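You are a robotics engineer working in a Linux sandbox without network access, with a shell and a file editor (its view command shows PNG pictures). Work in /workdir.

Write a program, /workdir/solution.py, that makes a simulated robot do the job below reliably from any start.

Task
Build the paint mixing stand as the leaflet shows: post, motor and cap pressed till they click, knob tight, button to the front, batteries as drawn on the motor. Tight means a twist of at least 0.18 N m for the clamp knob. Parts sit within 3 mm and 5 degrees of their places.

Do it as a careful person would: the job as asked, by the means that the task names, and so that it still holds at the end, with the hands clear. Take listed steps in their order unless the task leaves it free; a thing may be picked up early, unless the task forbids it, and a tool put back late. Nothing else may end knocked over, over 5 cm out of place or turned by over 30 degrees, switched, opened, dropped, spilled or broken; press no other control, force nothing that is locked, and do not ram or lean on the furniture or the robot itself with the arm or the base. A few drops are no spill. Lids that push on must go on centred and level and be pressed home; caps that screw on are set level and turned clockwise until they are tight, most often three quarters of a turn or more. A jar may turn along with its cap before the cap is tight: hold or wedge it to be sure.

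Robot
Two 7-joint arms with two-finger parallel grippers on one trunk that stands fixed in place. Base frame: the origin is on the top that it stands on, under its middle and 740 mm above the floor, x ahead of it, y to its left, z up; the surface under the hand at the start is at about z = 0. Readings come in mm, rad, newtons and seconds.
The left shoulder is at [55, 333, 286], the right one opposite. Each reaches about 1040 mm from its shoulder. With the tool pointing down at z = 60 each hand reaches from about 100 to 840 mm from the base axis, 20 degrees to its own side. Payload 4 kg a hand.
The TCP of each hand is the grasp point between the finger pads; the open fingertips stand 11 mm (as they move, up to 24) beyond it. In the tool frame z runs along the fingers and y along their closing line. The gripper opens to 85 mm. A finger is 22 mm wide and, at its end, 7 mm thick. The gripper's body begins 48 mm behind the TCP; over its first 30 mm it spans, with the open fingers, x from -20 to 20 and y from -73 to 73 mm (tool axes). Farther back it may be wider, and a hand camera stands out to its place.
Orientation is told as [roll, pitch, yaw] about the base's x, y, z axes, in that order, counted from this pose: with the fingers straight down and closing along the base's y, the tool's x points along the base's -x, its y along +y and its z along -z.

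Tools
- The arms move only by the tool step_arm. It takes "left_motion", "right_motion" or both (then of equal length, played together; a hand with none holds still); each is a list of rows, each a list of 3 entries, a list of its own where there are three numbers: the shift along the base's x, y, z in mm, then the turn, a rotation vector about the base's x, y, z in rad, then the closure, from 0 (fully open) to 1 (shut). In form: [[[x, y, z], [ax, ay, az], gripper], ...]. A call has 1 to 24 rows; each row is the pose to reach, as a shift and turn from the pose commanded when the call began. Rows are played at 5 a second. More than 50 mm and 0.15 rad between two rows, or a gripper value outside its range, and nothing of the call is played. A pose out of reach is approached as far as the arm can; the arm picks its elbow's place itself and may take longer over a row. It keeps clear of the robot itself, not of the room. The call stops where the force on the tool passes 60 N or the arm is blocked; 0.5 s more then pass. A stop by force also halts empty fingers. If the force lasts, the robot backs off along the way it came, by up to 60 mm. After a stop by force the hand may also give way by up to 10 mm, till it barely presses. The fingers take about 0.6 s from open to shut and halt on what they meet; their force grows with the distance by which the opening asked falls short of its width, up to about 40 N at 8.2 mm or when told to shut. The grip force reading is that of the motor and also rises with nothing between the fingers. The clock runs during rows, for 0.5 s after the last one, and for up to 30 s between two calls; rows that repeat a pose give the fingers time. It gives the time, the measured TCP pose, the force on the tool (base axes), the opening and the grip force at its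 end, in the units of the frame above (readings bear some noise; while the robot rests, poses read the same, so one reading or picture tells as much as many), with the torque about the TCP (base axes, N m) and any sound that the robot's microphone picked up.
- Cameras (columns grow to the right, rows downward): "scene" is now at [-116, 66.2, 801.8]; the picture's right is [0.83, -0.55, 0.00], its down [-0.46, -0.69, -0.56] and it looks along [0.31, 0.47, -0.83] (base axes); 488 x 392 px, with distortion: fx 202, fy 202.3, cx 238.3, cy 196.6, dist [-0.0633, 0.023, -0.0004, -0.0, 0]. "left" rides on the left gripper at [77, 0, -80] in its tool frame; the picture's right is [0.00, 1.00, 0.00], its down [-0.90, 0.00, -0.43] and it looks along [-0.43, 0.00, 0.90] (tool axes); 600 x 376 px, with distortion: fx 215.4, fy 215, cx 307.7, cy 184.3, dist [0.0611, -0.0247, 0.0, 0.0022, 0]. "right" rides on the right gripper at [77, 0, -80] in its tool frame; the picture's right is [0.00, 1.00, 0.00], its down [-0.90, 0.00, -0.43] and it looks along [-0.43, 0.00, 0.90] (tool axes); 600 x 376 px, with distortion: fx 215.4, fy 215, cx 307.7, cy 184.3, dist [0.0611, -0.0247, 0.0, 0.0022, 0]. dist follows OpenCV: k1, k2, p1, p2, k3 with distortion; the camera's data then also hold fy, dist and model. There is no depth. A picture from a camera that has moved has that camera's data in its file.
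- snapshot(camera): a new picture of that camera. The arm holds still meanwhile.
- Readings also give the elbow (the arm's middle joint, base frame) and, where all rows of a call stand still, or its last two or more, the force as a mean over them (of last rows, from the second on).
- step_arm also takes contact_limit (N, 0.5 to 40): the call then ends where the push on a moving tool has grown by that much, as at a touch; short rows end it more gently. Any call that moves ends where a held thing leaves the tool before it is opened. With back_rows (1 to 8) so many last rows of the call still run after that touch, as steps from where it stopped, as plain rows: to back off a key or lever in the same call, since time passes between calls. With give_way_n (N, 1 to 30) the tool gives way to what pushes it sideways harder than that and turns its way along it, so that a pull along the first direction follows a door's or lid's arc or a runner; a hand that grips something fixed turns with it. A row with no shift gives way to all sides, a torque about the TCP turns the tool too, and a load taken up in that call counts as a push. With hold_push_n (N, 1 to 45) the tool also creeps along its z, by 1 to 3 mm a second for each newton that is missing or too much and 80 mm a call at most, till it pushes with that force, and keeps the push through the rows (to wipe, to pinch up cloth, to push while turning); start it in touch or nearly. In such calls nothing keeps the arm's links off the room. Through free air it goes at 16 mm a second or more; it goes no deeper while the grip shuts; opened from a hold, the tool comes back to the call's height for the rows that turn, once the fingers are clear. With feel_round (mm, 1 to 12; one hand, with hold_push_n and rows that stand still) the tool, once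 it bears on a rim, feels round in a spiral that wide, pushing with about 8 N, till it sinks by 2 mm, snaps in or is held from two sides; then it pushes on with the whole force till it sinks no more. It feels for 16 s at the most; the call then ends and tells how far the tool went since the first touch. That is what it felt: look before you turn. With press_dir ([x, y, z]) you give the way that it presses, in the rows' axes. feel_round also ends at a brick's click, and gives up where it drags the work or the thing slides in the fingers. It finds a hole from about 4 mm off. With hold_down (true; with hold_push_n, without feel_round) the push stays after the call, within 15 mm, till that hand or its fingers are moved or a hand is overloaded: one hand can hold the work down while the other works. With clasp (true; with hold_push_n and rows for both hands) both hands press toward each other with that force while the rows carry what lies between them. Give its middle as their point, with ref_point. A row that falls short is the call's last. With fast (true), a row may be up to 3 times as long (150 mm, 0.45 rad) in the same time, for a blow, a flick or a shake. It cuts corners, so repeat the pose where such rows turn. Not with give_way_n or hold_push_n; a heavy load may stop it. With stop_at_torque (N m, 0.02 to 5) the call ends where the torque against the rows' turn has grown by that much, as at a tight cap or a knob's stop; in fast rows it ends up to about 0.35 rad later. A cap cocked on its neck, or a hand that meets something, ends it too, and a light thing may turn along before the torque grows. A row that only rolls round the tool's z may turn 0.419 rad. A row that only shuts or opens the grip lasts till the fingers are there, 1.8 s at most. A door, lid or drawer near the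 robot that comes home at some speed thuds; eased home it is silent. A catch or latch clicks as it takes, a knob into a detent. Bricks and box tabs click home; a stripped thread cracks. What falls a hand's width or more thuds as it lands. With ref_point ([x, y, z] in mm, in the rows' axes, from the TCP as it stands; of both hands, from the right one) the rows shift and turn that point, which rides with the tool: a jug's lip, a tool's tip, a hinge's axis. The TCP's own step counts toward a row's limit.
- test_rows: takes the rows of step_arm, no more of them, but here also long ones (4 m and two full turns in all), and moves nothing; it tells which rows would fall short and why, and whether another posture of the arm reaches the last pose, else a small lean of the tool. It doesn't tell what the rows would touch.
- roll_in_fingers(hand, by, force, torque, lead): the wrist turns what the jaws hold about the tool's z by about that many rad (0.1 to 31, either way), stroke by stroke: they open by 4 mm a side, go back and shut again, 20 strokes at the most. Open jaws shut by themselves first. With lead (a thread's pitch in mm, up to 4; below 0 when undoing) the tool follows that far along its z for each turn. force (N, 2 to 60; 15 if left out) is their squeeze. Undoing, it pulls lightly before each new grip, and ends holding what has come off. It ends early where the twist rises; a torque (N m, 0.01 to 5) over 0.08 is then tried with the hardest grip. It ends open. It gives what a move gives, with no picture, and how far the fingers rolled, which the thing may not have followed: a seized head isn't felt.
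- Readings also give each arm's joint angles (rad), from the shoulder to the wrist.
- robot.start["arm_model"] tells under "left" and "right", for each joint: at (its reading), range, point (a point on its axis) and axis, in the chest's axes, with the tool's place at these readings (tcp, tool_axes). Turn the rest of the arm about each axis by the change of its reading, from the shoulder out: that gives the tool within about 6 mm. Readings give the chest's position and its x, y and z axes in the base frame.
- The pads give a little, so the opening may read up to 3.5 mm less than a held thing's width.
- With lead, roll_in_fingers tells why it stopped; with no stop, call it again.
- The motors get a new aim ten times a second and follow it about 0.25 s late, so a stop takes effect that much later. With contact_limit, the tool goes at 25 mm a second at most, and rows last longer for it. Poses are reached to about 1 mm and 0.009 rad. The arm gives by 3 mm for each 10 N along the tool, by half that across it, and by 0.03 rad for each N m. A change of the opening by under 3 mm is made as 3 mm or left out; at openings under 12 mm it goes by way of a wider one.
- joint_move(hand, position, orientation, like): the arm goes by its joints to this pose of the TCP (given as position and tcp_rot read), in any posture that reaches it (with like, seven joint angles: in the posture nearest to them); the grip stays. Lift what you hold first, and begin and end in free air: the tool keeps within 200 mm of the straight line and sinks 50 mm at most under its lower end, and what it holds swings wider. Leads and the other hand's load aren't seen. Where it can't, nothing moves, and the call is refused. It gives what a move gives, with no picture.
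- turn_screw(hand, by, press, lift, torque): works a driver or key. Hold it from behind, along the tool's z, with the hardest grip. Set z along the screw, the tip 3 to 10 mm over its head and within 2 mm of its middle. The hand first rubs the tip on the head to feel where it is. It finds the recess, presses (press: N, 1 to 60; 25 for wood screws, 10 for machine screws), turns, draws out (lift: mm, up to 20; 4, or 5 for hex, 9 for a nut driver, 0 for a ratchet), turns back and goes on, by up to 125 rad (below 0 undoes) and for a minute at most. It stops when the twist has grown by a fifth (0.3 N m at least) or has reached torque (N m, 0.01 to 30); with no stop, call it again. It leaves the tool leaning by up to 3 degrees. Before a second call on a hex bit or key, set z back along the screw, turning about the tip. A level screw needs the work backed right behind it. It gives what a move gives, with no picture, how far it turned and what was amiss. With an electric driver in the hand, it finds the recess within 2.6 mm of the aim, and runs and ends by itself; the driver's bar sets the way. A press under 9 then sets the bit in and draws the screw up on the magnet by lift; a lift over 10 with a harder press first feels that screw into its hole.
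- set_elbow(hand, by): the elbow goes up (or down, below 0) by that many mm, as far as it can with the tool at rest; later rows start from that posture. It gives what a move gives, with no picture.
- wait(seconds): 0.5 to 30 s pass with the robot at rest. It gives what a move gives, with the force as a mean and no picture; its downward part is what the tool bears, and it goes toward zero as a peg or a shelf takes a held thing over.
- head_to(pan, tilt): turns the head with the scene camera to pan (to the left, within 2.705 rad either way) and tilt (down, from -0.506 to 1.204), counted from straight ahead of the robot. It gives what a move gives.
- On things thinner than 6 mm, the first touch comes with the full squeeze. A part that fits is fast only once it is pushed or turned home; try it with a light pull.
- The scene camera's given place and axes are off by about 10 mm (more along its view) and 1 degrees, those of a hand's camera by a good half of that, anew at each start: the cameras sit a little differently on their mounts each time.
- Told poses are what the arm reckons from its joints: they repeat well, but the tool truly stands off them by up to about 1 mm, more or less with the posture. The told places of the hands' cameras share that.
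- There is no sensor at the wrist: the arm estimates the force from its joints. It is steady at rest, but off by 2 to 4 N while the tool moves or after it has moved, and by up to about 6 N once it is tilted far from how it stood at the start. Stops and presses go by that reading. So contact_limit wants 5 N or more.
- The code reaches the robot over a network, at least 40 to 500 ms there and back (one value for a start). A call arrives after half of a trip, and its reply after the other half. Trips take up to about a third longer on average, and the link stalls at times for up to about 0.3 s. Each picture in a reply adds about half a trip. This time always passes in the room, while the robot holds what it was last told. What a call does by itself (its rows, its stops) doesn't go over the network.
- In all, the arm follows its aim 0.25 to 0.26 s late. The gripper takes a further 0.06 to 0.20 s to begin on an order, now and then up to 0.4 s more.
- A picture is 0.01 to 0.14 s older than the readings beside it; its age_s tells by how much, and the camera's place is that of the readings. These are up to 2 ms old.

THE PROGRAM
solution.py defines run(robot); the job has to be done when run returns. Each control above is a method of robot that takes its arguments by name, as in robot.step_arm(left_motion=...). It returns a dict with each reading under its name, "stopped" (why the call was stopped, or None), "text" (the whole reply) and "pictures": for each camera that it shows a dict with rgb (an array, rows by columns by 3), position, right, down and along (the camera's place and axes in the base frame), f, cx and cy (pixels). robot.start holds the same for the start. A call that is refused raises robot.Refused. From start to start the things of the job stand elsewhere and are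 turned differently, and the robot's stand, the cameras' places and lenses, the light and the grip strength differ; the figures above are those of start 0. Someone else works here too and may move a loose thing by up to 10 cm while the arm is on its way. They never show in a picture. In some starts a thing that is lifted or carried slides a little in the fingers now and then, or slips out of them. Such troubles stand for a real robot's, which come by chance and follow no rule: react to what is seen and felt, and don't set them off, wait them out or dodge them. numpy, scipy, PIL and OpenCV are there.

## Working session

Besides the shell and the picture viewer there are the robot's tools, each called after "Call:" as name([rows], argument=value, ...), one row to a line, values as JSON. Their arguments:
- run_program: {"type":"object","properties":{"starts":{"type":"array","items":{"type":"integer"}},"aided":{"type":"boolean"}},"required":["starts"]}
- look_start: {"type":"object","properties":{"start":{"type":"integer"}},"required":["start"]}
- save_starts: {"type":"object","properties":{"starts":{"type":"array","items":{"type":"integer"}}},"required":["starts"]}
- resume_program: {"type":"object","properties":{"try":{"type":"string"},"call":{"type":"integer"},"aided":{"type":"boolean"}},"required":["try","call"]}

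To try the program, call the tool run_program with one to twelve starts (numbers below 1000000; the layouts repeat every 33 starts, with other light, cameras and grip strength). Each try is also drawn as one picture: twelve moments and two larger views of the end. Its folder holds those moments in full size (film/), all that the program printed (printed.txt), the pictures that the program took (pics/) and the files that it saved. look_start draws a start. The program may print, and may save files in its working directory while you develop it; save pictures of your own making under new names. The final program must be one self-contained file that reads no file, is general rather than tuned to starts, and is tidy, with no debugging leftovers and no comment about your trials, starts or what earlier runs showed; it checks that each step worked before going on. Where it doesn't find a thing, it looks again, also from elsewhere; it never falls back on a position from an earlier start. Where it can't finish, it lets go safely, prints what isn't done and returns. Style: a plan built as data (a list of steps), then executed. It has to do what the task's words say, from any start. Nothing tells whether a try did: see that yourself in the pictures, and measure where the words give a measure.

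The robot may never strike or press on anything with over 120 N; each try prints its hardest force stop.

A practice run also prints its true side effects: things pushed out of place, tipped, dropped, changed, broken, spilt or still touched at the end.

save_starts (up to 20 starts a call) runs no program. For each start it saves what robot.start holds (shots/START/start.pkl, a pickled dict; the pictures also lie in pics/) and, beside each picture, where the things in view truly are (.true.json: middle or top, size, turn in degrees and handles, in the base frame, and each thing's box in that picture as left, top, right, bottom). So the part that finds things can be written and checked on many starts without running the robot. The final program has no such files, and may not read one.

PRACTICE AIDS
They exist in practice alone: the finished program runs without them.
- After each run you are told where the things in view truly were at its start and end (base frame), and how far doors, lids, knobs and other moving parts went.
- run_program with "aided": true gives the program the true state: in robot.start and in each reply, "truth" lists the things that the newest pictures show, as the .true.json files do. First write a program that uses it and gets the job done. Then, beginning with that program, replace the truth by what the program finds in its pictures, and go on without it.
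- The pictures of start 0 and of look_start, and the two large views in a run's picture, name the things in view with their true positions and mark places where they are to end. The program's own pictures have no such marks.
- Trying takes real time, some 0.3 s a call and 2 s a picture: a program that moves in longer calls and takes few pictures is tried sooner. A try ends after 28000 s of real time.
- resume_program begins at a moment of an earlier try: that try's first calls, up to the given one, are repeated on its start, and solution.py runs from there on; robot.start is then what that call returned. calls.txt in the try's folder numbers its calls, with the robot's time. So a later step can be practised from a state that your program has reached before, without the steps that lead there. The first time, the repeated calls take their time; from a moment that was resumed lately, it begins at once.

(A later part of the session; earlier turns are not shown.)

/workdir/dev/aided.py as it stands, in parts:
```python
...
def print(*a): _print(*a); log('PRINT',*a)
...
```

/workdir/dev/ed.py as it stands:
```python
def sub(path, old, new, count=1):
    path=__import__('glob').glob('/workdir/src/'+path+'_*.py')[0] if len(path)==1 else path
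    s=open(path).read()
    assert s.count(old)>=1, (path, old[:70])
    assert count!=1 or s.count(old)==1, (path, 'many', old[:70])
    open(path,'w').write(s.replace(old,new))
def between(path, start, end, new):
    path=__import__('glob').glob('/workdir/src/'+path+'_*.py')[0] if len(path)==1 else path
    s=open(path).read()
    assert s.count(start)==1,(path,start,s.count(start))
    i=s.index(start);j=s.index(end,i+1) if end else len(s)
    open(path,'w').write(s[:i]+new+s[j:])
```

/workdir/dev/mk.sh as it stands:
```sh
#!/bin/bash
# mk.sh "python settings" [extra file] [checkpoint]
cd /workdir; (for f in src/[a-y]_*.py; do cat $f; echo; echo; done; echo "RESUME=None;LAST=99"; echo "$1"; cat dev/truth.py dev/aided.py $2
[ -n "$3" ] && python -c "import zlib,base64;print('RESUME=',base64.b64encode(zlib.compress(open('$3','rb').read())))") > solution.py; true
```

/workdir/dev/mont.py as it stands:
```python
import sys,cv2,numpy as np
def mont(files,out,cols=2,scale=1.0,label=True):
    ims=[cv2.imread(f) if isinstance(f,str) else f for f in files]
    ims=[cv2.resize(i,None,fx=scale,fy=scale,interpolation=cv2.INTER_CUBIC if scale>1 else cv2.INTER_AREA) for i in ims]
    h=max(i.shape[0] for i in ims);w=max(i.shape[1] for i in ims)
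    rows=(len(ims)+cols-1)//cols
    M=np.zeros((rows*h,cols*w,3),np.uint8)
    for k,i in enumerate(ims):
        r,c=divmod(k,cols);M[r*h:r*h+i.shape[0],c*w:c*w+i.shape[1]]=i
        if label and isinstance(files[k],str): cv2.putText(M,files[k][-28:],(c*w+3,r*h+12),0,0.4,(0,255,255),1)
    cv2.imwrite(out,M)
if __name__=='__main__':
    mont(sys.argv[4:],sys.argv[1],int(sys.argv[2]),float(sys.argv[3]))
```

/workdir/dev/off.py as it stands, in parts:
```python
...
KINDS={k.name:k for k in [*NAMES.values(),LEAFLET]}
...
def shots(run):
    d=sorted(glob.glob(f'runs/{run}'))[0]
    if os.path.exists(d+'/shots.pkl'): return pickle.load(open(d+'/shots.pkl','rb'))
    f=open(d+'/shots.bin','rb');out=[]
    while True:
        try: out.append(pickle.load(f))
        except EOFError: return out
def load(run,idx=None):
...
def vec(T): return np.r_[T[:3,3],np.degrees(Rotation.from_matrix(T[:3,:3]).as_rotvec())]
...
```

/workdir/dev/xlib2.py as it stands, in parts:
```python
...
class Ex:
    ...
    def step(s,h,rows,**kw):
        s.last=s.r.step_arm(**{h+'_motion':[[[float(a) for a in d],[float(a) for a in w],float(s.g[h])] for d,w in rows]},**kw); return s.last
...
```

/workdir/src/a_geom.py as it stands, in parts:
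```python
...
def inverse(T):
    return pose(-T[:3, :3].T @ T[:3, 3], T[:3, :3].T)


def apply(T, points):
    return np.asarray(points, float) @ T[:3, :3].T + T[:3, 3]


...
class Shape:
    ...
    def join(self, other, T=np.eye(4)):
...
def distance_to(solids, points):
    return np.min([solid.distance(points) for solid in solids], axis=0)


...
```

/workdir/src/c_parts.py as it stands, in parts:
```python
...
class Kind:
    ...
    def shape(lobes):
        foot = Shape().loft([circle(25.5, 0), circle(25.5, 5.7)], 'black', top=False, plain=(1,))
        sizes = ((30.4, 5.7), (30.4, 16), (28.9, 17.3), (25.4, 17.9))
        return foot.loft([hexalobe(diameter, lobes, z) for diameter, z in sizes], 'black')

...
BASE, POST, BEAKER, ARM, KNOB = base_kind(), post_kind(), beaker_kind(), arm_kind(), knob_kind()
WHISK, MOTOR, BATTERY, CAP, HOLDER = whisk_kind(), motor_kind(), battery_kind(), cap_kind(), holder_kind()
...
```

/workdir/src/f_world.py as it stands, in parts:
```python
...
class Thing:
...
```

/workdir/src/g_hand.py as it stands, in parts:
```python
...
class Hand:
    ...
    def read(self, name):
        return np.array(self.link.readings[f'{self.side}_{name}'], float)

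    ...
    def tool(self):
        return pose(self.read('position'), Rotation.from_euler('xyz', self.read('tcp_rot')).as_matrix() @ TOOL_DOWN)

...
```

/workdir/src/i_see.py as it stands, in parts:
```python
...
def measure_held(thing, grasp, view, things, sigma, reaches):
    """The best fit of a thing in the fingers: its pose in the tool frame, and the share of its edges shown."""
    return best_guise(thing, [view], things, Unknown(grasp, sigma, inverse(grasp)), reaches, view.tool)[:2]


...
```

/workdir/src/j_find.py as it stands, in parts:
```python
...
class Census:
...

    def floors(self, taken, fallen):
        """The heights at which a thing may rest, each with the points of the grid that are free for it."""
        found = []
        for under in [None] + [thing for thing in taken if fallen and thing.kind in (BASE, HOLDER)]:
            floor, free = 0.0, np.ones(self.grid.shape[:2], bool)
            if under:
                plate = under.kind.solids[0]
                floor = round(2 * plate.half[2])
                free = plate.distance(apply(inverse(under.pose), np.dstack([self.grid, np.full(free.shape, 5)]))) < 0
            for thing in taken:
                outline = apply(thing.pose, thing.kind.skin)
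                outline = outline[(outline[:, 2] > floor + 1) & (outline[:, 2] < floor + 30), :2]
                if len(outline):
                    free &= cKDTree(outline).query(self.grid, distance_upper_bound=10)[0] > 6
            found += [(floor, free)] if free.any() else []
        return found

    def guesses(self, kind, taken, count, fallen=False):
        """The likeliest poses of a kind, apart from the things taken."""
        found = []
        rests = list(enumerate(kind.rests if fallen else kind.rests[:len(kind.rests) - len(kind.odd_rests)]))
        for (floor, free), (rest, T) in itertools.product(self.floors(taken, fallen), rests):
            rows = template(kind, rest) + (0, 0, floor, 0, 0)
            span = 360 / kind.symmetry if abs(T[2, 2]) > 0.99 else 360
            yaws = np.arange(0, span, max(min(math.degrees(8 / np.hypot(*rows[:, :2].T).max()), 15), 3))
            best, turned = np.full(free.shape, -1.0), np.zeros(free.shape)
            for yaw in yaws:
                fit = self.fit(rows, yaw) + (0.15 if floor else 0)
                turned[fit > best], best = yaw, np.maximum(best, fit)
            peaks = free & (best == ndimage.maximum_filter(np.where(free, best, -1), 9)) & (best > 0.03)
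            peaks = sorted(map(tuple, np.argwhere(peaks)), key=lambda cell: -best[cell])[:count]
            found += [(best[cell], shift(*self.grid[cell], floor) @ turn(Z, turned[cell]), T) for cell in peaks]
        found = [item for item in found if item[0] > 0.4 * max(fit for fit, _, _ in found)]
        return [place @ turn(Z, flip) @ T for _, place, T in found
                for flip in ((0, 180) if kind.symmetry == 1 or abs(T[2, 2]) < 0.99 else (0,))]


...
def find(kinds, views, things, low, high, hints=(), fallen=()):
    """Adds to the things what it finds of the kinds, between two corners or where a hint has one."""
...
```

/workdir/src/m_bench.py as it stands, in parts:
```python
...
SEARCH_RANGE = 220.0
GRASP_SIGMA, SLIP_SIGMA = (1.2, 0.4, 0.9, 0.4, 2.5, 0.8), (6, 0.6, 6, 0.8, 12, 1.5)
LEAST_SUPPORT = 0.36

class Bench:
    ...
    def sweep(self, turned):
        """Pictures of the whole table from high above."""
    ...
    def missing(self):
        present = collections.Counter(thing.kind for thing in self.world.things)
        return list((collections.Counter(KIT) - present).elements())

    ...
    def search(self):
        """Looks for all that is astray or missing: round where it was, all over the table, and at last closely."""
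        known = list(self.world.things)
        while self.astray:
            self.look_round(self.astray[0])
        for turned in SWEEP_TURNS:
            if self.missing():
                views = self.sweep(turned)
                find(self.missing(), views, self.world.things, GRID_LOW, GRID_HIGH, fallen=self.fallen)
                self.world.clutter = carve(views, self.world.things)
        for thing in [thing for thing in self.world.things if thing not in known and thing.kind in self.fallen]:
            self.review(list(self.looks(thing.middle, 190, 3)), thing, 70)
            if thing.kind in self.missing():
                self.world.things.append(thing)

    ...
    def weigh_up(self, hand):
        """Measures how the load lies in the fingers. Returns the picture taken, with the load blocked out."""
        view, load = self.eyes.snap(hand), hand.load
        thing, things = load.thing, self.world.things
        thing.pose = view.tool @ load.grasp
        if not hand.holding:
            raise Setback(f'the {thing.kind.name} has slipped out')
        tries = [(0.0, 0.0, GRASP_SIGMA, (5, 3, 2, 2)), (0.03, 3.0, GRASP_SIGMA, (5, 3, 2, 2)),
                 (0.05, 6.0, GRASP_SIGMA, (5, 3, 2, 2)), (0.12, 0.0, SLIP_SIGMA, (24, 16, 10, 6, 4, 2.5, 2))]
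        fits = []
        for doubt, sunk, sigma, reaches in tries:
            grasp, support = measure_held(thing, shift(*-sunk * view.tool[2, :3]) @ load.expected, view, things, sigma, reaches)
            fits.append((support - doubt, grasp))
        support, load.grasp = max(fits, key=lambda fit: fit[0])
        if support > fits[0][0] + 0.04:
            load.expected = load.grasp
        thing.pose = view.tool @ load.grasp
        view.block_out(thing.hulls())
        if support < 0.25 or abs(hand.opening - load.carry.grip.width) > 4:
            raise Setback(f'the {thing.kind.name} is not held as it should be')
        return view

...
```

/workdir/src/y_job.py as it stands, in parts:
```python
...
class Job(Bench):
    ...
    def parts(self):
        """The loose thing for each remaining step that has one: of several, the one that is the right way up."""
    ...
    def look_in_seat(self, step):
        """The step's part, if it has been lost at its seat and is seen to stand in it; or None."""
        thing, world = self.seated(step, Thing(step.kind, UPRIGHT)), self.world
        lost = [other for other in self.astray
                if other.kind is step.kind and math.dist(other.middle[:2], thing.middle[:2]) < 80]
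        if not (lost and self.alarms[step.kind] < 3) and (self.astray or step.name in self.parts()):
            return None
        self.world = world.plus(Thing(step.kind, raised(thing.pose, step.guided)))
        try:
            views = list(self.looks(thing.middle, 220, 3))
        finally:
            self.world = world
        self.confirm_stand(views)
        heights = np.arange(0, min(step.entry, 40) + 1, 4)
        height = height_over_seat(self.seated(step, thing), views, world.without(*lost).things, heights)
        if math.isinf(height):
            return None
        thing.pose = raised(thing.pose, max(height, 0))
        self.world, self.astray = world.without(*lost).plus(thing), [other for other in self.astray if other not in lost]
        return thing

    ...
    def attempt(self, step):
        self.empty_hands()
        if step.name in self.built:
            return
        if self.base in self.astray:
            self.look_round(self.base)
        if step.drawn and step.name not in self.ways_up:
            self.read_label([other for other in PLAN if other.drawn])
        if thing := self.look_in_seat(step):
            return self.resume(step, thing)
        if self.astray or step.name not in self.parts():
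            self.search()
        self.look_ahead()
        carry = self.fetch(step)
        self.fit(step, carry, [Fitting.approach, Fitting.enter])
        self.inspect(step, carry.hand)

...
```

```bash
cd /workdir && python - <<'E'
exec(open('dev/ed.py').read())
between('j','    def floors(','    def guesses(','''    def floors(self, taken, fallen):
        """The heights at which a thing may rest, each with the points of the grid that are free for it."""
        def away(thing, solids, z):
            return distance_to(solids, apply(inverse(thing.pose), np.dstack([self.grid, np.full(self.grid.shape[:2], z)])))

        floors = [(0, np.ones(self.grid.shape[:2], bool))]
        for thing in taken:
            if fallen and thing.kind in (BASE, HOLDER):
                plate = thing.kind.solids[0]
                floors.append((round(2 * plate.half[2]), away(thing, [plate], 5) < 0))
        for (floor, free), thing in itertools.product(floors, taken):
            free &= away(thing, thing.kind.solids, floor + 7) > 5.5
        return [(floor, free) for floor, free in floors if free.any()]

''')
sub('m','''            if self.missing():
                views = self.sweep(turned)
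                find(''','''            if self.missing():
                self.fallen.update(self.missing())
                views = self.sweep(turned)
                find(''')
sub('m','thing, 70)','thing, 100)')
sub('y','''        if not (lost and self.alarms[step.kind] < 3) and (self.astray or step.name in self.parts()):
            return None
''','''        if not (lost and self.alarms[step.kind] < 3 if self.astray else step.kind in self.missing()):
            return None
''')
sub('y',"if self.astray or step.name not in self.parts():","if self.astray or self.missing():")
sub('m','GRASP_SIGMA, SLIP_SIGMA = (1.2, 0.4, 0.9, 0.4, 2.5, 0.8), (6, 0.6, 6, 0.8, 12, 1.5)\n','''GRASP_SIGMA, PIVOT_SIGMA, SLIP_SIGMA = (1.2, 0.4, 0.9, 0.4, 0.7, 0.8), (1.2, 0.4, 0.9, 0.4, 3, 0.8), (6, 0.6, 6, 0.8, 12, 1.5)
''')
sub('m','''        tries = [(0.0, 0.0, GRASP_SIGMA, (5, 3, 2, 2)), (0.03, 3.0, GRASP_SIGMA, (5, 3, 2, 2)),
                 (0.05, 6.0, GRASP_SIGMA, (5, 3, 2, 2)), (0.12, 0.0, SLIP_SIGMA, (24, 16, 10, 6, 4, 2.5, 2))]
''','''        near, far = (5, 3, 2, 2), (24, 16, 10, 6, 4, 2.5, 2)
        tries = [(0.0, 0.0, GRASP_SIGMA, near), (0.03, 3.0, GRASP_SIGMA, near), (0.05, 6.0, GRASP_SIGMA, near),
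                 (0.04, 0.0, PIVOT_SIGMA, near), (0.12, 0.0, SLIP_SIGMA, far)]
''')
E
cat > dev/r13.py <<'E'
exec(open('dev/off.py').read())
# held fits under tight and loose pitch priors
for d in sorted(glob.glob(f'runs/{sys.argv[1]}_start*')):
    run=d.split('/')[1];S=shots(run);idx=[i for i,s in enumerate(S) if 'weigh_up' in s['tag'] and s['load'] and s['load'][0] in sys.argv[2].split(',')]
    last=None
    for v in load(run,idx):
        name,grasp,exp=v.d['load'];k=KINDS[name];th=Thing(k,v.tool@grasp);others=[t for t in v.things if not(t.kind is k and np.linalg.norm(t.middle-th.middle)<1e3 and not t.fitted)]
        out=[]
        for sg in (GRASP_SIGMA,PIVOT_SIGMA):
            g,s=measure_held(th,exp,v,others,sg,(5,3,2,2));dd=g@inverse(exp)
            foot=apply(v.tool@g,[[0,0,0],[0,0,50]]);f0=apply(v.tool@exp,[[0,0,0],[0,0,50]]);j=np.argmin(f0[:,2])
            out.append(f"{s:.2f} p{vec(dd)[4]:5.1f} foot{(v.tool[:3,:3].T@(foot[j]-f0[j]))[0]:5.1f}")
        print(run[4:],v.n,name,' | '.join(out))
E
python dev/r13.py 020 battery | head -70
```

```text
start15 78 battery 0.84 p -0.2 foot -0.2 | 0.84 p -0.3 foot -0.3
start15 79 battery 0.87 p -0.2 foot -0.1 | 0.87 p -0.3 foot -0.1
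start15 80 battery 0.87 p -0.2 foot -0.1 | 0.87 p -0.3 foot -0.1
start15 81 battery 0.81 p  0.1 foot  0.6 | 0.78 p  0.8 foot  0.5
start15 85 battery 0.79 p  0.5 foot  0.6 | 0.80 p  0.8 foot  0.7
start15 86 battery 0.83 p  0.3 foot  0.4 | 0.84 p  0.5 foot  0.5
start15 87 battery 0.83 p  0.3 foot  0.4 | 0.83 p  0.5 foot  0.5
start15 88 battery 0.83 p  0.5 foot  0.8 | 0.83 p  0.8 foot  0.9
start15 89 battery 0.85 p  0.3 foot  0.4 | 0.85 p  0.5 foot  0.5
start15 90 battery 0.83 p  0.3 foot  0.4 | 0.84 p  0.5 foot  0.5
start15 91 battery 0.82 p  0.2 foot  1.4 | 0.84 p  0.4 foot  1.5
start15 92 battery 0.85 p  0.5 foot  1.7 | 0.85 p  1.0 foot  1.8
start15 93 battery 0.84 p  0.6 foot  1.6 | 0.84 p  1.0 foot  1.8
start15 94 battery 0.81 p  0.8 foot  2.1 | 0.81 p  1.4 foot  2.2
start2 70 battery 0.82 p -0.3 foot -1.0 | 0.82 p -0.7 foot -1.2
start2 71 battery 0.78 p -0.2 foot -0.9 | 0.78 p -0.2 foot -0.9
start2 72 battery 0.77 p -0.1 foot -0.7 | 0.77 p -0.1 foot -0.7
start2 73 battery 0.78 p  0.2 foot -0.3 | 0.78 p  0.4 foot -0.3
start2 77 battery 0.85 p  0.9 foot  1.4 | 0.83 p  1.4 foot  1.6
start2 78 battery 0.81 p  0.4 foot  1.7 | 0.85 p  0.8 foot  1.8
start2 79 battery 0.72 p  0.4 foot  1.7 | 0.71 p  0.7 foot  1.8
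start2 80 battery 0.85 p  0.5 foot  1.9 | 0.85 p  0.9 foot  2.0
start3 91 battery 0.71 p -0.3 foot -0.3 | 0.71 p -0.7 foot -0.4
start3 92 battery 0.65 p  0.2 foot  0.2 | 0.69 p  0.7 foot  0.4
start3 93 battery 0.73 p  0.4 foot  0.4 | 0.76 p  0.8 foot  0.6
start3 94 battery 0.73 p  0.5 foot  0.6 | 0.75 p  1.0 foot  0.8
start3 98 battery 0.68 p  1.1 foot  1.7 | 0.71 p  1.8 foot  2.1
start3 99 battery 0.68 p  1.1 foot  1.6 | 0.80 p  1.9 foot  2.0
start3 100 battery 0.66 p  0.0 foot  1.6 | 0.62 p  1.6 foot  1.9
start3 101 battery 0.78 p  0.1 foot  1.7 | 0.78 p  1.9 foot  2.1
start4 78 battery 0.77 p  0.0 foot -0.7 | 0.76 p  0.1 foot -0.7
start4 79 battery 0.83 p  0.1 foot -0.2 | 0.84 p  0.6 foot -0.1
start4 83 battery 0.88 p  0.3 foot  0.1 | 0.89 p  0.7 foot  0.2
start4 84 battery 0.89 p  0.3 foot  0.1 | 0.89 p  0.7 foot  0.2
start4 85 battery 0.84 p  0.3 foot  0.1 | 0.85 p  0.8 foot  0.3
start4 86 battery 0.86 p  0.2 foot  0.4 | 0.86 p  0.9 foot  0.5
start4 90 battery 0.85 p  0.3 foot  1.2 | 0.85 p  0.6 foot  1.2
start4 91 battery 0.92 p  0.3 foot  1.1 | 0.92 p  0.5 foot  1.2
start4 92 battery 0.86 p  0.3 foot  1.0 | 0.86 p  0.4 foot  1.1
start4 93 battery 0.89 p  0.4 foot  1.4 | 0.89 p  0.7 foot  1.5
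start4 94 battery 0.92 p  0.3 foot  1.1 | 0.92 p  0.5 foot  1.2
start4 95 battery 0.86 p  0.3 foot  1.0 | 0.86 p  0.4 foot  1.1
start4 96 battery 0.90 p  0.4 foot  1.4 | 0.90 p  0.7 foot  1.5
start4 97 battery 0.87 p  0.0 foot  0.8 | 0.87 p  0.1 foot  0.8
start4 98 battery 0.82 p  0.0 foot  0.7 | 0.81 p  0.1 foot  0.7
start4 99 battery 0.87 p  0.3 foot  1.2 | 0.87 p  0.4 foot  1.2
start9 75 battery 0.89 p  0.2 foot -0.1 | 0.90 p  0.4 foot -0.1
start9 76 battery 0.89 p  0.1 foot -0.2 | 0.89 p  0.3 foot -0.2
start9 77 battery 0.86 p  0.2 foot -0.1 | 0.86 p  0.4 foot -0.0
start9 78 battery 0.88 p  0.7 foot  0.5 | 0.90 p  1.2 foot  0.6
start9 88 battery 0.80 p -0.4 foot -0.0 | 0.80 p -0.5 foot -0.1
start9 89 battery 0.85 p -1.0 foot -1.0 | 0.88 p -1.4 foot -1.1
start9 90 battery 0.69 p -0.6 foot -0.7 | 0.74 p -1.9 foot -1.1
start9 91 battery 0.68 p -0.6 foot -0.6 | 0.72 p -1.2 foot -0.8
```

```bash
cd /workdir && dev/mk.sh "" && python -c "import ast;ast.parse(open('solution.py').read())" && df -h /workdir | tail -1 && du -sh runs
```

```text
/dev/vda        252G  3.5G   78G   5% /
1.9G	runs
```

Call:
run_program(starts=[12,33,38,39,40,41], aided=true)

```text
start 12: the program ran to its end; ended at 1028 s after 361 calls; force stops 0; side effects: none; picture: runs/021_start12/film.png
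truly, at the start (base frame, mm): green mixing beaker middle [369.0, -16.0, 39.0], turned 163.0 degrees; mixer arm middle [21.0, 184.0, 10.0], turned -139.0 degrees; long whisk middle [285.0, -67.0, 101.0], turned -90.0 degrees; red-tipped battery middle [285.0, -15.0, 31.0], turned -90.0 degrees; square post middle [339.0, 381.0, 14.0], turned 20.0 degrees; clamp knob middle [144.0, 352.0, 10.0], turned -113.0 degrees; mixer motor middle [134.0, 235.0, 51.0], turned -61.0 degrees; battery cap middle [178.0, -86.0, 12.0], turned -179.0 degrees; mixer leaflet middle [532.0, 145.0, 133.0], turned -90.0 degrees; whisk holder middle [285.0, -20.0, 74.0], turned -90.0 degrees; orange spinner arm middle [285.0, -190.0, 13.0], turned 0.0 degrees; spinner leaflet middle [519.0, -390.0, 133.0], turned -90.0 degrees; blue spinner arm middle [285.0, -255.0, 13.0], turned 0.0 degrees; mixer stand base middle [245.0, 174.0, 24.0], turned -90.0 degrees; canvas peg middle [135.0, -190.0, 15.0], turned -90.0 degrees; spinner base middle [260.0, -390.0, 40.0], turned -90.0 degrees
truly, at the end (base frame, mm): green mixing beaker middle [246.0, 135.0, 57.0], turned 52.0 degrees; mixer arm middle [245.0, 185.0, 138.0], turned -90.0 degrees; long whisk middle [246.0, 135.0, 101.0], turned 56.0 degrees; square post middle [245.0, 235.0, 86.0], turned -90.0 degrees; clamp knob middle [245.0, 235.0, 152.0], turned -179.0 degrees; mixer motor middle [244.0, 135.0, 194.0], turned -90.0 degrees; battery cap middle [245.0, 135.0, 249.0], turned -91.0 degrees; square canvas middle [295.0, -615.0, 43.0], turned -90.0 degrees; canvas rest middle [295.0, -615.0, 18.0], turned -90.0 degrees; spinner leaflet middle [519.0, -390.0, 133.0], turned -90.0 degrees; slotted hub middle [150.0, -475.0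, 15.0], turned -90.0 degrees; spinner base middle [260.0, -390.0, 40.0], turned -90.0 degrees
The paint mixing stand is built.

start 33: the program ran to its end; ended at 1296 s after 513 calls; force stops 0; side effects: none; picture: runs/021_start33/film.png
truly, at the start (base frame, mm): green mixing beaker middle [149.0, 617.0, 39.0], turned 14.0 degrees; mixer arm middle [89.0, 434.0, 10.0], turned -165.0 degrees; long whisk middle [378.0, 159.0, 101.0], turned -86.0 degrees; red-tipped battery middle [157.0, 247.0, 25.0], turned -3.0 degrees; red-tipped battery middle [375.0, 211.0, 31.0], turned -86.0 degrees; square post middle [384.0, 611.0, 68.0], turned -93.0 degrees; clamp knob middle [358.0, 666.0, 10.0], turned -85.0 degrees; mixer motor middle [272.0, 593.0, 19.0], turned 44.0 degrees; battery cap middle [229.0, 142.0, 12.0], turned -164.0 degrees; orange spinner arm middle [335.0, 60.0, 13.0], turned 0.0 degrees; blue spinner arm middle [335.0, -5.0, 13.0], turned 0.0 degrees; whisk holder middle [375.0, 206.0, 74.0], turned -86.0 degrees; canvas peg middle [185.0, 60.0, 15.0], turned -90.0 degrees; canvas peg middle [185.0, 5.0, 15.0], turned -90.0 degrees; spinner base middle [310.0, -140.0, 40.0], turned -90.0 degrees; spinner leaflet middle [569.0, -140.0, 133.0], turned -90.0 degrees
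truly, at the end (base frame, mm): green mixing beaker middle [294.0, 386.0, 57.0], turned -67.0 degrees; mixer arm middle [295.0, 435.0, 138.0], turned -90.0 degrees; square post middle [295.0, 485.0, 86.0], turned 0.0 degrees; clamp knob middle [295.0, 485.0, 152.0], turned -104.0 degrees; mixer motor middle [293.0, 385.0, 194.0], turned -90.0 degrees; battery cap middle [294.0, 385.0, 249.0], turned -90.0 degrees; square canvas middle [345.0, -365.0, 43.0], turned -90.0 degrees; canvas rest middle [345.0, -365.0, 18.0], turned -90.0 degrees
motor: a move was stopped: stopped in row 3 (left hand): the held thing left the tool; the commanded pose is now the measured one
left battery: a move was stopped: stopped in row 4 (left hand): the held thing left the tool; the commanded pose is now the measured one
The paint mixing stand is built.

start 38: the program ran to its end; ended at 936 s after 383 calls; force stops 0; side effects: none; picture: runs/021_start38/film.png
truly, at the start (base frame, mm): green mixing beaker middle [181.0, 312.0, 39.0], turned 70.0 degrees; mixer arm middle [116.0, 620.0, 10.0], turned 150.0 degrees; long whisk middle [421.0, 195.0, 101.0], turned -82.0 degrees; red-tipped battery middle [85.0, 435.0, 25.0], turned -14.0 degrees; red-tipped battery middle [414.0, 246.0, 31.0], turned -82.0 degrees; square post middle [236.0, 661.0, 68.0], turned -106.0 degrees; clamp knob middle [323.0, 656.0, 10.0], turned 143.0 degrees; mixer motor middle [163.0, 478.0, 51.0], turned -118.0 degrees; battery cap middle [234.0, 215.0, 12.0], turned -122.0 degrees; blue spinner arm middle [335.0, -5.0, 13.0], turned 0.0 degrees; orange spinner arm middle [335.0, 60.0, 13.0], turned 0.0 degrees; spinner leaflet middle [569.0, -140.0, 133.0], turned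 -90.0 degrees; spinner base middle [310.0, -140.0, 40.0], turned -90.0 degrees; whisk holder middle [414.0, 241.0, 74.0], turned -82.0 degrees; canvas peg middle [185.0, 5.0, 15.0], turned -90.0 degrees; canvas peg middle [185.0, 60.0, 15.0], turned -90.0 degrees
truly, at the end (base frame, mm): green mixing beaker middle [294.0, 384.0, 57.0], turned -22.0 degrees; mixer arm middle [294.0, 435.0, 138.0], turned -90.0 degrees; square post middle [294.0, 485.0, 86.0], turned -180.0 degrees; clamp knob middle [294.0, 485.0, 152.0], turned 90.0 degrees; mixer motor middle [293.0, 385.0, 194.0], turned -90.0 degrees; battery cap middle [294.0, 385.0, 249.0], turned -91.0 degrees; square canvas middle [345.0, -365.0, 43.0], turned -90.0 degrees; canvas rest middle [345.0, -365.0, 18.0], turned -90.0 degrees
whisk: the whisk stays 5.8 mm over its seat
The paint mixing stand is built.

start 39: the program ran to its end; ended at 1058 s after 385 calls; force stops 0; side effects: none; picture: runs/021_start39/film.png
truly, at the start (base frame, mm): green mixing beaker middle [402.0, 132.0, 39.0], turned -5.0 degrees; mixer arm middle [69.0, 167.0, 10.0], turned 56.0 degrees; long whisk middle [327.0, -148.0, 101.0], turned -94.0 degrees; red-tipped battery middle [262.0, -24.0, 25.0], turned 51.0 degrees; red-tipped battery middle [330.0, -97.0, 31.0], turned -94.0 degrees; square post middle [355.0, 315.0, 14.0], turned 103.0 degrees; clamp knob middle [242.0, 356.0, 10.0], turned -72.0 degrees; mixer motor middle [242.0, 277.0, 19.0], turned -84.0 degrees; battery cap middle [110.0, 19.0, 12.0], turned -106.0 degrees; mixer leaflet middle [555.0, 106.0, 133.0], turned -88.0 degrees; whisk holder middle [330.0, -102.0, 74.0], turned -94.0 degrees; orange spinner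 arm middle [335.0, -240.0, 13.0], turned 0.0 degrees; mixer stand base middle [295.0, 124.0, 24.0], turned -90.0 degrees; blue spinner arm middle [335.0, -305.0, 13.0], turned 0.0 degrees; canvas peg middle [185.0, -240.0, 15.0], turned -90.0 degrees
truly, at the end (base frame, mm): green mixing beaker middle [295.0, 85.0, 57.0], turned -14.0 degrees; mixer arm middle [295.0, 135.0, 138.0], turned -90.0 degrees; long whisk middle [295.0, 85.0, 101.0], turned -120.0 degrees; square post middle [295.0, 185.0, 86.0], turned -90.0 degrees; clamp knob middle [295.0, 185.0, 152.0], turned -71.0 degrees; mixer motor middle [294.0, 85.0, 194.0], turned -90.0 degrees; battery cap middle [295.0, 85.0, 249.0], turned 90.0 degrees; square canvas middle [345.0, -665.0, 43.0], turned -90.0 degrees; canvas rest middle [345.0, -665.0, 18.0], turned -90.0 degrees; slotted hub middle [200.0, -525.0, 15.0], turned -90.0 degrees; spinner base middle [310.0, -440.0, 40.0], turned -90.0 degrees; spinner leaflet middle [569.0, -440.0, 133.0], turned -90.0 degrees; thumb nut middle [185.0, -440.0, 7.0], turned -90.0 degrees
The paint mixing stand is built.

start 40: the program ran to its end; ended at 1402 s after 528 calls; force stops 0; side effects: none; picture: runs/021_start40/film.png
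truly, at the start (base frame, mm): green mixing beaker middle [121.0, -37.0, 39.0], turned -116.0 degrees; mixer arm middle [121.0, 132.0, 10.0], turned -146.0 degrees; long whisk middle [343.0, -147.0, 101.0], turned -110.0 degrees; red-tipped battery middle [426.0, 133.0, 25.0], turned -121.0 degrees; red-tipped battery middle [361.0, -98.0, 31.0], turned -110.0 degrees; square post middle [413.0, 379.0, 13.0], turned 115.0 degrees; clamp knob middle [309.0, 384.0, 10.0], turned -96.0 degrees; mixer motor middle [265.0, 281.0, 19.0], turned -109.0 degrees; battery cap middle [199.0, -142.0, 12.0], turned 138.0 degrees; mixer leaflet middle [569.0, 120.0, 133.0], turned -90.0 degrees; mixer stand base middle [295.0, 124.0, 24.0], turned -90.0 degrees; whisk holder middle [359.0, -103.0, 74.0], turned -110.0 degrees; orange spinner arm middle [335.0, -240.0, 13.0], turned 0.0 degrees; blue spinner arm middle [335.0, -305.0, 13.0], turned 0.0 degrees; spinner leaflet middle [569.0, -440.0, 133.0], turned -90.0 degrees; canvas peg middle [185.0, -240.0, 15.0], turned -90.0 degrees
truly, at the end (base frame, mm): green mixing beaker middle [295.0, 85.0, 57.0], turned -107.0 degrees; mixer arm middle [294.0, 135.0, 138.0], turned -91.0 degrees; square post middle [295.0, 185.0, 86.0], turned -90.0 degrees; clamp knob middle [295.0, 185.0, 152.0], turned -159.0 degrees; mixer motor middle [292.0, 85.0, 194.0], turned -91.0 degrees; battery cap middle [293.0, 85.0, 249.0], turned 89.0 degrees; square canvas middle [345.0, -665.0, 43.0], turned -90.0 degrees; canvas rest middle [345.0, -665.0, 18.0], turned -90.0 degrees; slotted hub middle [200.0, -525.0, 15.0], turned -90.0 degrees; spinner base middle [310.0, -440.0, 40.0], turned -90.0 degrees; spinner leaflet middle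 [569.0, -440.0, 133.0], turned -90.0 degrees; thumb nut middle [185.0, -440.0, 7.0], turned -90.0 degrees
motor: the motor is not held as it should be
motor: the motor is not where it was
motor: a move was stopped: stopped in row 1 (right hand): the held thing left the tool; the commanded pose is now the measured one
motor: the motor is not held as it should be
motor: the motor is not where it was
motor: a move was stopped: stopped in row 3 (left hand): the held thing left the tool; the commanded pose is now the measured one
left battery: a move was stopped: stopped in row 1 (left hand): the held thing left the tool; the commanded pose is now the measured one
The paint mixing stand is built.

start 41: the program ran to its end; ended at 1059 s after 451 calls; force stops 0; side effects: none; picture: runs/021_start41/film.png
truly, at the start (base frame, mm): green mixing beaker middle [410.0, 264.0, 39.0], turned 77.0 degrees; mixer arm middle [22.0, 488.0, 10.0], turned -9.0 degrees; long whisk middle [366.0, 46.0, 101.0], turned -91.0 degrees; red-tipped battery middle [165.0, 369.0, 25.0], turned -47.0 degrees; red-tipped battery middle [367.0, 98.0, 31.0], turned -91.0 degrees; square post middle [420.0, 534.0, 68.0], turned -89.0 degrees; clamp knob middle [223.0, 566.0, 10.0], turned -63.0 degrees; mixer motor middle [262.0, 467.0, 19.0], turned -111.0 degrees; battery cap middle [276.0, 63.0, 12.0], turned -67.0 degrees; whisk holder middle [366.0, 93.0, 74.0], turned -91.0 degrees; orange spinner arm middle [335.0, -40.0, 13.0], turned 0.0 degrees; blue spinner arm middle [335.0, -105.0, 13.0], turned 0.0 degrees; canvas peg middle [185.0, -40.0, 15.0], turned -90.0 degrees; canvas peg middle [185.0, -95.0, 15.0], turned -90.0 degrees; mixer leaflet middle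 [571.0, 290.0, 133.0], turned -89.0 degrees; mixer stand base middle [295.0, 324.0, 24.0], turned -90.0 degrees
truly, at the end (base frame, mm): green mixing beaker middle [297.0, 286.0, 57.0], turned 13.0 degrees; mixer arm middle [294.0, 335.0, 138.0], turned -91.0 degrees; square post middle [295.0, 385.0, 86.0], turned -180.0 degrees; clamp knob middle [295.0, 385.0, 152.0], turned -124.0 degrees; mixer motor middle [293.0, 285.0, 194.0], turned -91.0 degrees; battery cap middle [293.0, 285.0, 249.0], turned -91.0 degrees; square canvas middle [345.0, -465.0, 43.0], turned -90.0 degrees; canvas rest middle [345.0, -465.0, 18.0], turned -90.0 degrees
arm: the hand met something on its way to the arm
arm: the arm is not in its seat
The paint mixing stand is built.
```

```bash
cd /workdir && L=runs/021_start38/log.txt; n=$(grep -n "whisk stays" $L | cut -d: -f1); sed -n "$((n-24)),$((n+1))p" $L | cut -c1-230; echo ......; n=$(grep -n "CHECKPOINT motor" $L | cut -d: -f1); sed -n "$((n-13)),$((n))p" $L | cut -c1-230
```

```text
  [50] HELD whisk [420.7 194.6 231.6] y98.6 l0.1 0.74 0.69 0.51 0.73 0.74 slid [ 0.4  0.1 -0.8] [ 0.   0.2 -0.1] TRUE [420.0, 195.0, 231.0] -82.0 0 159.0
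#181 t562 step_ l 11  [294.8 380.1 310.2] [  0.1 -12.1  89.8] F [ 0.9 -1.  -1. ] w 22.8 40.0
#182 t563 step_ l 3  [294.5 380.3 324. ] [  0.  -12.1  89.9] F [ 0.   0.4 -2.2] w 22.8 39.4
#183 t565 step_ l 4  [255.1 380.5 323.9] [  0.  -12.1  89.9] F [ 0.  -0.5 -0.2] w 22.8 39.5
  [51] HELD whisk [254.8 384.9 250. ] y90.0 l0.1 0.71 0.67 0.46 0.71 0.73 slid [ 0.3  0.3 -0.8] [-0.   0.2 -0.1] TRUE [255.0, 385.0, 249.0] -91.0 0 178.0
#185 t567 step_ l 6  [334.7 380.7 323.2] [  0.1 -12.1  89.9] F [ 1.2  0.5 -0.3] w 22.8 39.7
  [52] HELD whisk [334.4 385.  249.3] y90.0 l0.2 0.72 0.68 0.45 0.72 0.74 slid [ 0.4  0.2 -0.9] [ 0.   0.2 -0.1] TRUE [335.0, 386.0, 248.0] -91.0 0 177.0
  [52] STAND 2 0.69 base [-0.4  0.9  0.5] l0.0/0 arm [-0.2 -1.4  0.4] l3.3/0 post [0.1 0.2 0.4] l0.6/0
#187 t569 step_ l 7  [293.1 379.5 294.2] [  0.1 -12.1  89.3] F [1.8 1.7 0.9] w 22.8 39.2
  [53] HELD whisk [293.  383.7 220.4] y89.4 l0.1 0.79 0.73 0.58 0.80 0.81 slid [ 0.6  0.1 -1. ] [ 0.   0.1 -0.1] TRUE [294.0, 385.0, 219.0] -91.0 0 148.0
  [53] STAND 3 0.70 base [-0.6  0.8  0.4] l0.0/0 arm [-0.2 -1.7  0.5] l3.1/0 post [0.  0.  0.3] l0.7/0
#189 t571 step_ l 2  [293.4 379.5 291. ] [  0.  -12.1  89.4] F [1.7 1.6 0.7] w 22.8 39.3
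#190 t575 step_ l 19 {'contact_limit': 6} [293.4 379.  253.3] [  0.  -12.1  89.3] F [ 1.4 -0.3 -0.4] w 22.8 39.8
#191 t580 step_ l 19 {'contact_limit': 6} [293.6 379.3 214.8] [  0.1 -12.1  89.4] F [ 1.  -0.5  0.2] w 22.8 39.8
#192 t584 step_ l 19 {'contact_limit': 6} [293.5 379.4 177.3] [  0.1 -12.2  89.3] F [ 0.2  1.  -0.3] w 22.8 39.9
#193 t585 step_ l 5 {'contact_limit': 6} [293.4 379.5 176.3] [  0.  -12.1  89.3] F [ 1.1 -0.9 -0.2] w 22.8 39.3 stopped in row 3 (left h
  hold_on whisk proud 6.2 off [0.1 0.4]
  enter whisk proud 6.2 off [0.1 0.4]
#194 t587 step_ l 8 {'hold_push_n': 8} [293.5 379.4 176.2] [  0.1 -12.1  89.3] F [-0.6 -1.1  7.7] w 22.8 40.0
  hold_on whisk proud 6.1 off [0.  0.3]
#195 t590 step_ l 8 {'hold_push_n': 15} [293.6 379.3 176.2] [  0.1 -12.2  89.3] F [-1.7 -0.8 13.3] w 22.8 39.9
  hold_on whisk proud 6.1 off [0.1 0.5]
  [54] HELD whisk [293.5 383.9 102.1] y89.3 l0.1 0.71 0.63 0.41 0.70 0.69 slid [ 0.4  0.1 -0.6] [-0.   0.1 -0. ] TRUE [294.0, 385.0, 101.0] -91.0 0 30.0
#197 t594 step_ l 18  [294.  378.8 307.6] [ -0.1 -12.   89.8] F [-0.1 -0.1  0.4] w 22.8 39.9
PRINT whisk: the whisk stays 5.8 mm over its seat
#198 t598 step_ l 11  [421.  190.5 304.9] [  0.  -12.2  98.2] F [1.6 0.9 0. ] w 22.8 39.1
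......
#220 t636 step_ l 7  [294.3 382.  301.3] [  0.   11.6 -75.6] F [0.1 2.1 1. ] w 22.8 39.8
  [62] HELD whisk [293.  386.6 226.7] y-75.5 l0.3 0.76 0.73 0.54 0.76 0.76 slid [ 0.1 -0.3 -0.1] [-0.1  0.2 -0.2] TRUE [294.0, 385.0, 227.0] 103.0 1 155.0
  [62] STAND 3 0.77 base [-1.3  1.4 -0. ] l0.0/0 arm [-0.7  1.1  0.7] l0.5/0 post [-0.3  1.4 -0. ] l0.0/0
#222 t638 step_ l 3  [294.6 381.6 298.1] [ -0.2  12.  -75.6] F [ 0.8 -0.3  0.5] w 22.8 40.1
#223 t642 step_ l 19 {'contact_limit': 6} [294.5 381.6 259.7] [ -0.2  12.  -75.6] F [ 1.7  1.  -0.4] w 22.8 39.8
#224 t647 step_ l 19 {'contact_limit': 6} [294.9 381.4 221.4] [ -0.2  12.  -75.7] F [ 1.  -1.7 -1.7] w 22.8 39.6
#225 t651 step_ l 19 {'contact_limit': 6} [295.3 381.7 184.3] [  0.   11.6 -75.7] F [ 0.4 -1.4  0.7] w 22.8 40.1
#226 t653 step_ l 5 {'contact_limit': 6} [294.5 381.8 176.5] [  0.   11.6 -75.7] F [-0.3 -1.3  2.8] w 22.8 39.3
  hold_on whisk proud -0.3 off [ 0.4 -0.3]
  enter whisk proud -0.3 off [ 0.4 -0.3]
#227 t654 step_ l 2  [294.6 381.8 175.1] [  0.   11.6 -75.7] F [ 0.6 -0.9  0.8] w 37.6 0.0
#228 t656 step_ l 5  [298.5 367.1 249.1] [  0.1  11.6 -75.7] F [ 0.2  0.9 -1.5] w 37.6 0.1
  [63] SITS whisk 0.73/10 [0.  0.4 0.3] [-1.  -0.2 -0. ] TRUE [294.0, 385.0, 101.0] 103.0 0 30.0
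CHECKPOINT motor 229 cpu 57
```

```bash
cd /workdir && L=runs/021_start41/log.txt; n=$(grep -n "hand met something" $L | cut -d: -f1); sed -n "$((n-9)),$((n+1))p" $L | cut -c1-250; echo ......; n=$(grep -n "not in its seat" $L | cut -d: -f1); sed -n "$((n-24)),$((n+34))p" $L | cut -c1-200
```

```text
#110 t254 step_ l 3  [317.4 279.3 192.2] [  0.4 -14.8 165. ] F [ 2.7  2.1 -0.2] w 72.0 0.1
#111 t257 step_ l 14  [182.8 509.7 191.3] [   2.1  -22.1 -102.8] F [ 0.7  2.3 -1.1] w 56.0 0.0
#112 t262 step_ l 18  [-28.7 495.   92.6] [ -0.2 -30.1  -9. ] F [-0.9  3.2 -0.4] w 56.0 0.0
#113 t264 joint l   [-28.4 494.7  93.6] [  0.  -30.1  -9.2] F [-0.2  2.3 -0.1] w 56.0 0.0
  [34] SEE arm [ 21.1 487.3  10.2] y-8.9 l0.0 0.70/104 0.69/103 TRUE [22.0, 488.0, 10.0] -9.0 0 0.0
#115 t267 step_ l 3 {'contact_limit': 9} [ -5.9 491.7  54.6] [ -0.1 -30.1  -8.6] F [-0.1  2.3  0.8] w 56.0 0.1
  [35] SEE arm [ 21.9 487.3  10.2] y-8.8 l0.0 0.76/122 0.76/122 TRUE [22.0, 488.0, 10.0] -9.0 0 0.0
#117 t269 step_ l 3 {'contact_limit': 9} [  5.  489.5  36.9] [ -0.2 -30.1  -8.6] F [-0.7  4.2  1.4] w 56.0 0.1 stopped in row 3 (left h
#118 t270 step_ l 5  [-28.7 495.6  93.9] [  0.2 -29.8  -9.1] F [-2.2  1.4 -0.9] w 56.0 0.0
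PRINT arm: the hand met something on its way to the arm
#119 t272 step_ l 4  [-28.4 495.5 199.3] [  0.2 -29.7  -9.1] F [-0.4  2.1 -1.6] w 56.0 0.0
......
  [50] STAND 2 0.70 base [-0.9  0.8 -0.3] l0.0/0 post [-0.4 -0.1  0. ] l0.1/0
#192 t379 step_ l 7  [295.3 336.3 185. ] [  2.6 -30.6 -90. ] F [ 2.1  3.6 -2.6] w 42.0 51.5
  [51] HELD arm [295.  334.3 169.9] y-90.2 l0.5 0.60 0.60 0.32 0.60 0.60 slid [ 7.2  0.  -8.3] [2.5 1.  0.3] TRUE [297.0, 334.0, 167.0] -89.0 4 152.0
  [51] STAND 3 0.71 base [-0.8  0.8 -0.3] l0.0/0 post [-0.4  0.  -0.1] l0.2/0
#194 t381 step_ l 3  [294.4 336.7 178.1] [  2.4 -31.3 -89.8] F [ 1.7  3.  -3.7] w 42.0 51.0
#195 t383 step_ l 10 {'contact_limit': 6} [294.6 336.2 160.3] [  2.4 -31.2 -90. ] F [ 2.9  2.1 -2. ] w 42.0 50.5
#196 t385 step_ l 5 {'contact_limit': 6} [294.6 336.1 159. ] [  2.4 -31.2 -90. ] F [2.1 2.5 0.2] w 42.0 50.4 stopped in row 4 (left h
  hold_on arm proud 5.9 off [-0.4 -0.9]
  enter arm proud 5.9 off [-0.4 -0.9]
#197 t387 step_ l 8 {'hold_push_n': 8} [294.4 336.  158.2] [  2.4 -30.8 -90.1] F [1.5 2.2 6.3] w 42.0 50.3
  hold_on arm proud 5.1 off [-0.6 -0.8]
#198 t389 step_ l 8 {'hold_push_n': 15} [293.7 335.8 155.5] [  2.2 -31.1 -90.5] F [ 0.1  2.1 12.8] w 42.0 50.7
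  hold_on arm proud 2.4 off [-1.4 -1.1]
#199 t391 step_ l 2  [293.7 336.  155.7] [  2.1 -31.4 -90.5] F [0.3 2.7 0.7] w 56.0 0.1
#200 t393 step_ l 5  [291.9 375.1 215.8] [  2.6 -31.  -89.8] F [ 0.7  3.5 -2.5] w 56.0 0.0
  [52] SITS arm 0.63/103 [-0.7  0.8  6.6] [ 2.2  1.2 -0.6] TRUE [295.0, 334.0, 139.0] -90.0 5 122.0
#202 t396 joint l   [292.7 374.8 216. ] [  2.4 -30.8 -89.7] F [ 2.   1.4 -0.9] w 56.0 0.0
#203 t397 step_ l 3  [293.6 369.2 273.6] [  0.3 -28.2 -90.2] F [ 2.5  3.3 -2.4] w 84.8 0.0
  [53] SITS arm 0.63/210 [-0.1 -1.3  4.9] [ 1.6 -1.2  0.4] TRUE [295.0, 334.0, 139.0] -90.0 5 122.0
#205 t401 step_ l 18  [324.1 317.8 273.3] [ -0.2 -28.1 150.1] F [ 1.8  2.5 -1.1] w 84.8 0.0
#206 t404 joint l   [324.3 318.1 272.9] [ -0.1 -28.1 150.2] F [ 2.6  2.2 -1.8] w 84.8 0.0
  [54] SITS arm 0.75/342 [ 0.  -0.3  4.6] [ 4.8 -2.3  0.2] TRUE [295.0, 334.0, 139.0] -90.0 5 122.0
#208 t407 step_ l 14  [277.8 304.5 273.6] [  0.  -28.1  60. ] F [ 1.1  1.8 -0.5] w 84.8 0.0
  [55] SITS arm 0.71/487 [-0.3 -0.   4.4] [ 5.2 -1.5 -0. ] TRUE [295.0, 334.0, 139.0] -90.0 5 122.0
PRINT arm: the arm is not in its seat
#210 t409 step_ l 6  [294.5 334.6 278.3] [  0.2 -13.8  89.7] F [ 2.1  1.6 -1.7] w 84.8 0.1
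#212 t414 step_ l 21  [312.  364.2 274.1] [  -0.1  -28.  -120.1] F [ 1.7  2.9 -2. ] w 84.8 0.0
#214 t418 step_ l 14  [293.8 334.7 277.6] [  0.1 -13.9 -30.2] F [ 1.6  2.  -1.7] w 84.8 0.1
  [58] STAND 3 0.66 base [-1.   0.2  0.1] l0.0/0 post [-1.3 -0.7  0.1] l0.2/0
  [58] SITS arm 0.75/390 [0.7 0.3 3.9] [ 5.  -2.4 -0.2] TRUE [295.0, 334.0, 139.0] -90.0 5 122.0
  [58] SITS arm 0.75/390 [0.7 0.3 3.9] [ 5.  -2.3 -0.2] TRUE [295.0, 334.0, 139.0] -90.0 5 122.0
  [58] SITS arm 0.75/390 [0.7 0.3 3.9] [ 5.  -2.3 -0.2] TRUE [295.0, 334.0, 139.0] -90.0 5 122.0
  [58] SITS arm 0.75/390 [0.7 0.3 4. ] [ 5.  -2.3 -0.2] TRUE [295.0, 334.0, 139.0] -90.0 5 122.0
  [58] SITS arm 0.75/390 [0.7 0.3 4. ] [ 5.  -2.3 -0.2] TRUE [295.0, 334.0, 139.0] -90.0 5 122.0
  [58] SITS arm 0.48/408 [-0.2 -0.5  4.8] [ 1.3  1.8 -0.7] TRUE [295.0, 334.0, 139.0] -90.0 5 122.0
  [58] SITS arm 0.27/397 [ 0.1 -1.2 19.1] [ 1.4  2.3 -1.5] TRUE [295.0, 334.0, 139.0] -90.0 5 122.0
#216 t423 step_ l 17  [292.9 334.4 254.1] [   6.4    2.7 -150.2] F [ 1.5  2.7 -1.3] w 56.0 0.3
#217 t427 step_ l 17  [293.5 334.1 232.1] [-0.1  0.1 90. ] F [ 0.7  1.8 -0.4] w 56.0 0.1
#218 t430 joint l   [294.  334.2 232. ] [-0.1  0.1 90.2] F [-1.1  1.8 -1.9] w 56.0 0.0
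  [59] SEE arm [293.9 332.8 142.3] y-90.2 l0.0 0.63/145 0.63/145 TRUE [295.0, 334.0, 139.0] -90.0 5 122.0
#220 t432 step_ l 3 {'contact_limit': 9} [292.9 332.6 187.7] [ 0.   0.1 89.7] F [ 0.9  3.1 -0.7] w 56.0 0.0
  [60] SEE arm [293.6 332.5 142.3] y-90.3 l0.0 0.55/143 0.54/146 TRUE [295.0, 334.0, 139.0] -90.0 5 122.0
#222 t434 step_ l 3 {'contact_limit': 9} [293.6 332.8 157.3] [ 0.   0.1 89.7] F [0.8 0.9 0.4] w 56.0 0.1
#223 t436 step_ l 2  [293.8 332.8 157.3] [ 0.   0.1 89.7] F [1.5 0.9 0.6] w 42.0 50.6
#224 t438 step_ l 8 {'hold_push_n': 8} [293.9 332.6 157.1] [ 0.   0.  89.8] F [1.2 2.3 6.2] w 42.0 50.9
  hold_on arm proud 3.9 off [ 0.2 -1.5]
#225 t440 step_ l 8 {'hold_push_n': 15} [294.  332.4 156.7] [ 0.  -0.2 89.9] F [-0.9  1.6 16.6] w 42.0 51.0
  hold_on arm proud 3.5 off [ 0.3 -1.6]
  [61] HELD arm [293.7 333.1 138. ] y-90.0 l5.2 0.70 0.69 0.60 0.78 0.80 slid [0.7 0.4 3.9] [ 0.4 -5.  -0. ] TRUE [295.0, 334.0, 138.0] -90.0 6 121.0
#227 t442 step_ l 2  [293.9 332.4 156.9] [ 0.2 -0.2 89.9] F [ 1.1  1.  -0.4] w 56.0 0.1
#228 t444 step_ l 5  [293.2 332.5 226.1] [ 0.1 -0.2 89.9] F [ 1.2  0.7 -1.6] w 56.0 0.0
CHECKPOINT knob 228 cpu 53
PLAN knob  l0/0:2.9 0s
#229 t449 step_ l 19  [221.9 565.  105.1] [  -0.1   -0.1 -167.7] F [ 2.6  1.1 -1. ] w 44.0 0.0
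#230 t451 joint l   [222.2 564.8 105. ] [  -0.3    0.  -167.8] F [ 2.1  1.2 -2.3] w 44.0 0.2
  [62] SEE knob [222.8 564.8   9.5] y-168.5 l0.0 0.66/34 0.67/34 TRUE [223.0, 566.0, 10.0] -63.0 0 0.0
#232 t454 step_ l 3 {'contact_limit': 9} [221.9 564.7  60.7] [   0.3    0.1 -168.3] F [ 2.3 -0.6 -0.3] w 44.0 0.1
  [63] SEE knob [222.5 564.7   9.5] y-165.9 l0.0 0.54/42 0.40/39 TRUE [223.0, 566.0, 10.0] -63.0 0 0.0
#234 t456 step_ l 3 {'contact_limit': 9} [221.9 565.1  29.8] [   0.3    0.  -165.8] F [ 1.4  2.2 -0.4] w 44.0 0.0
```

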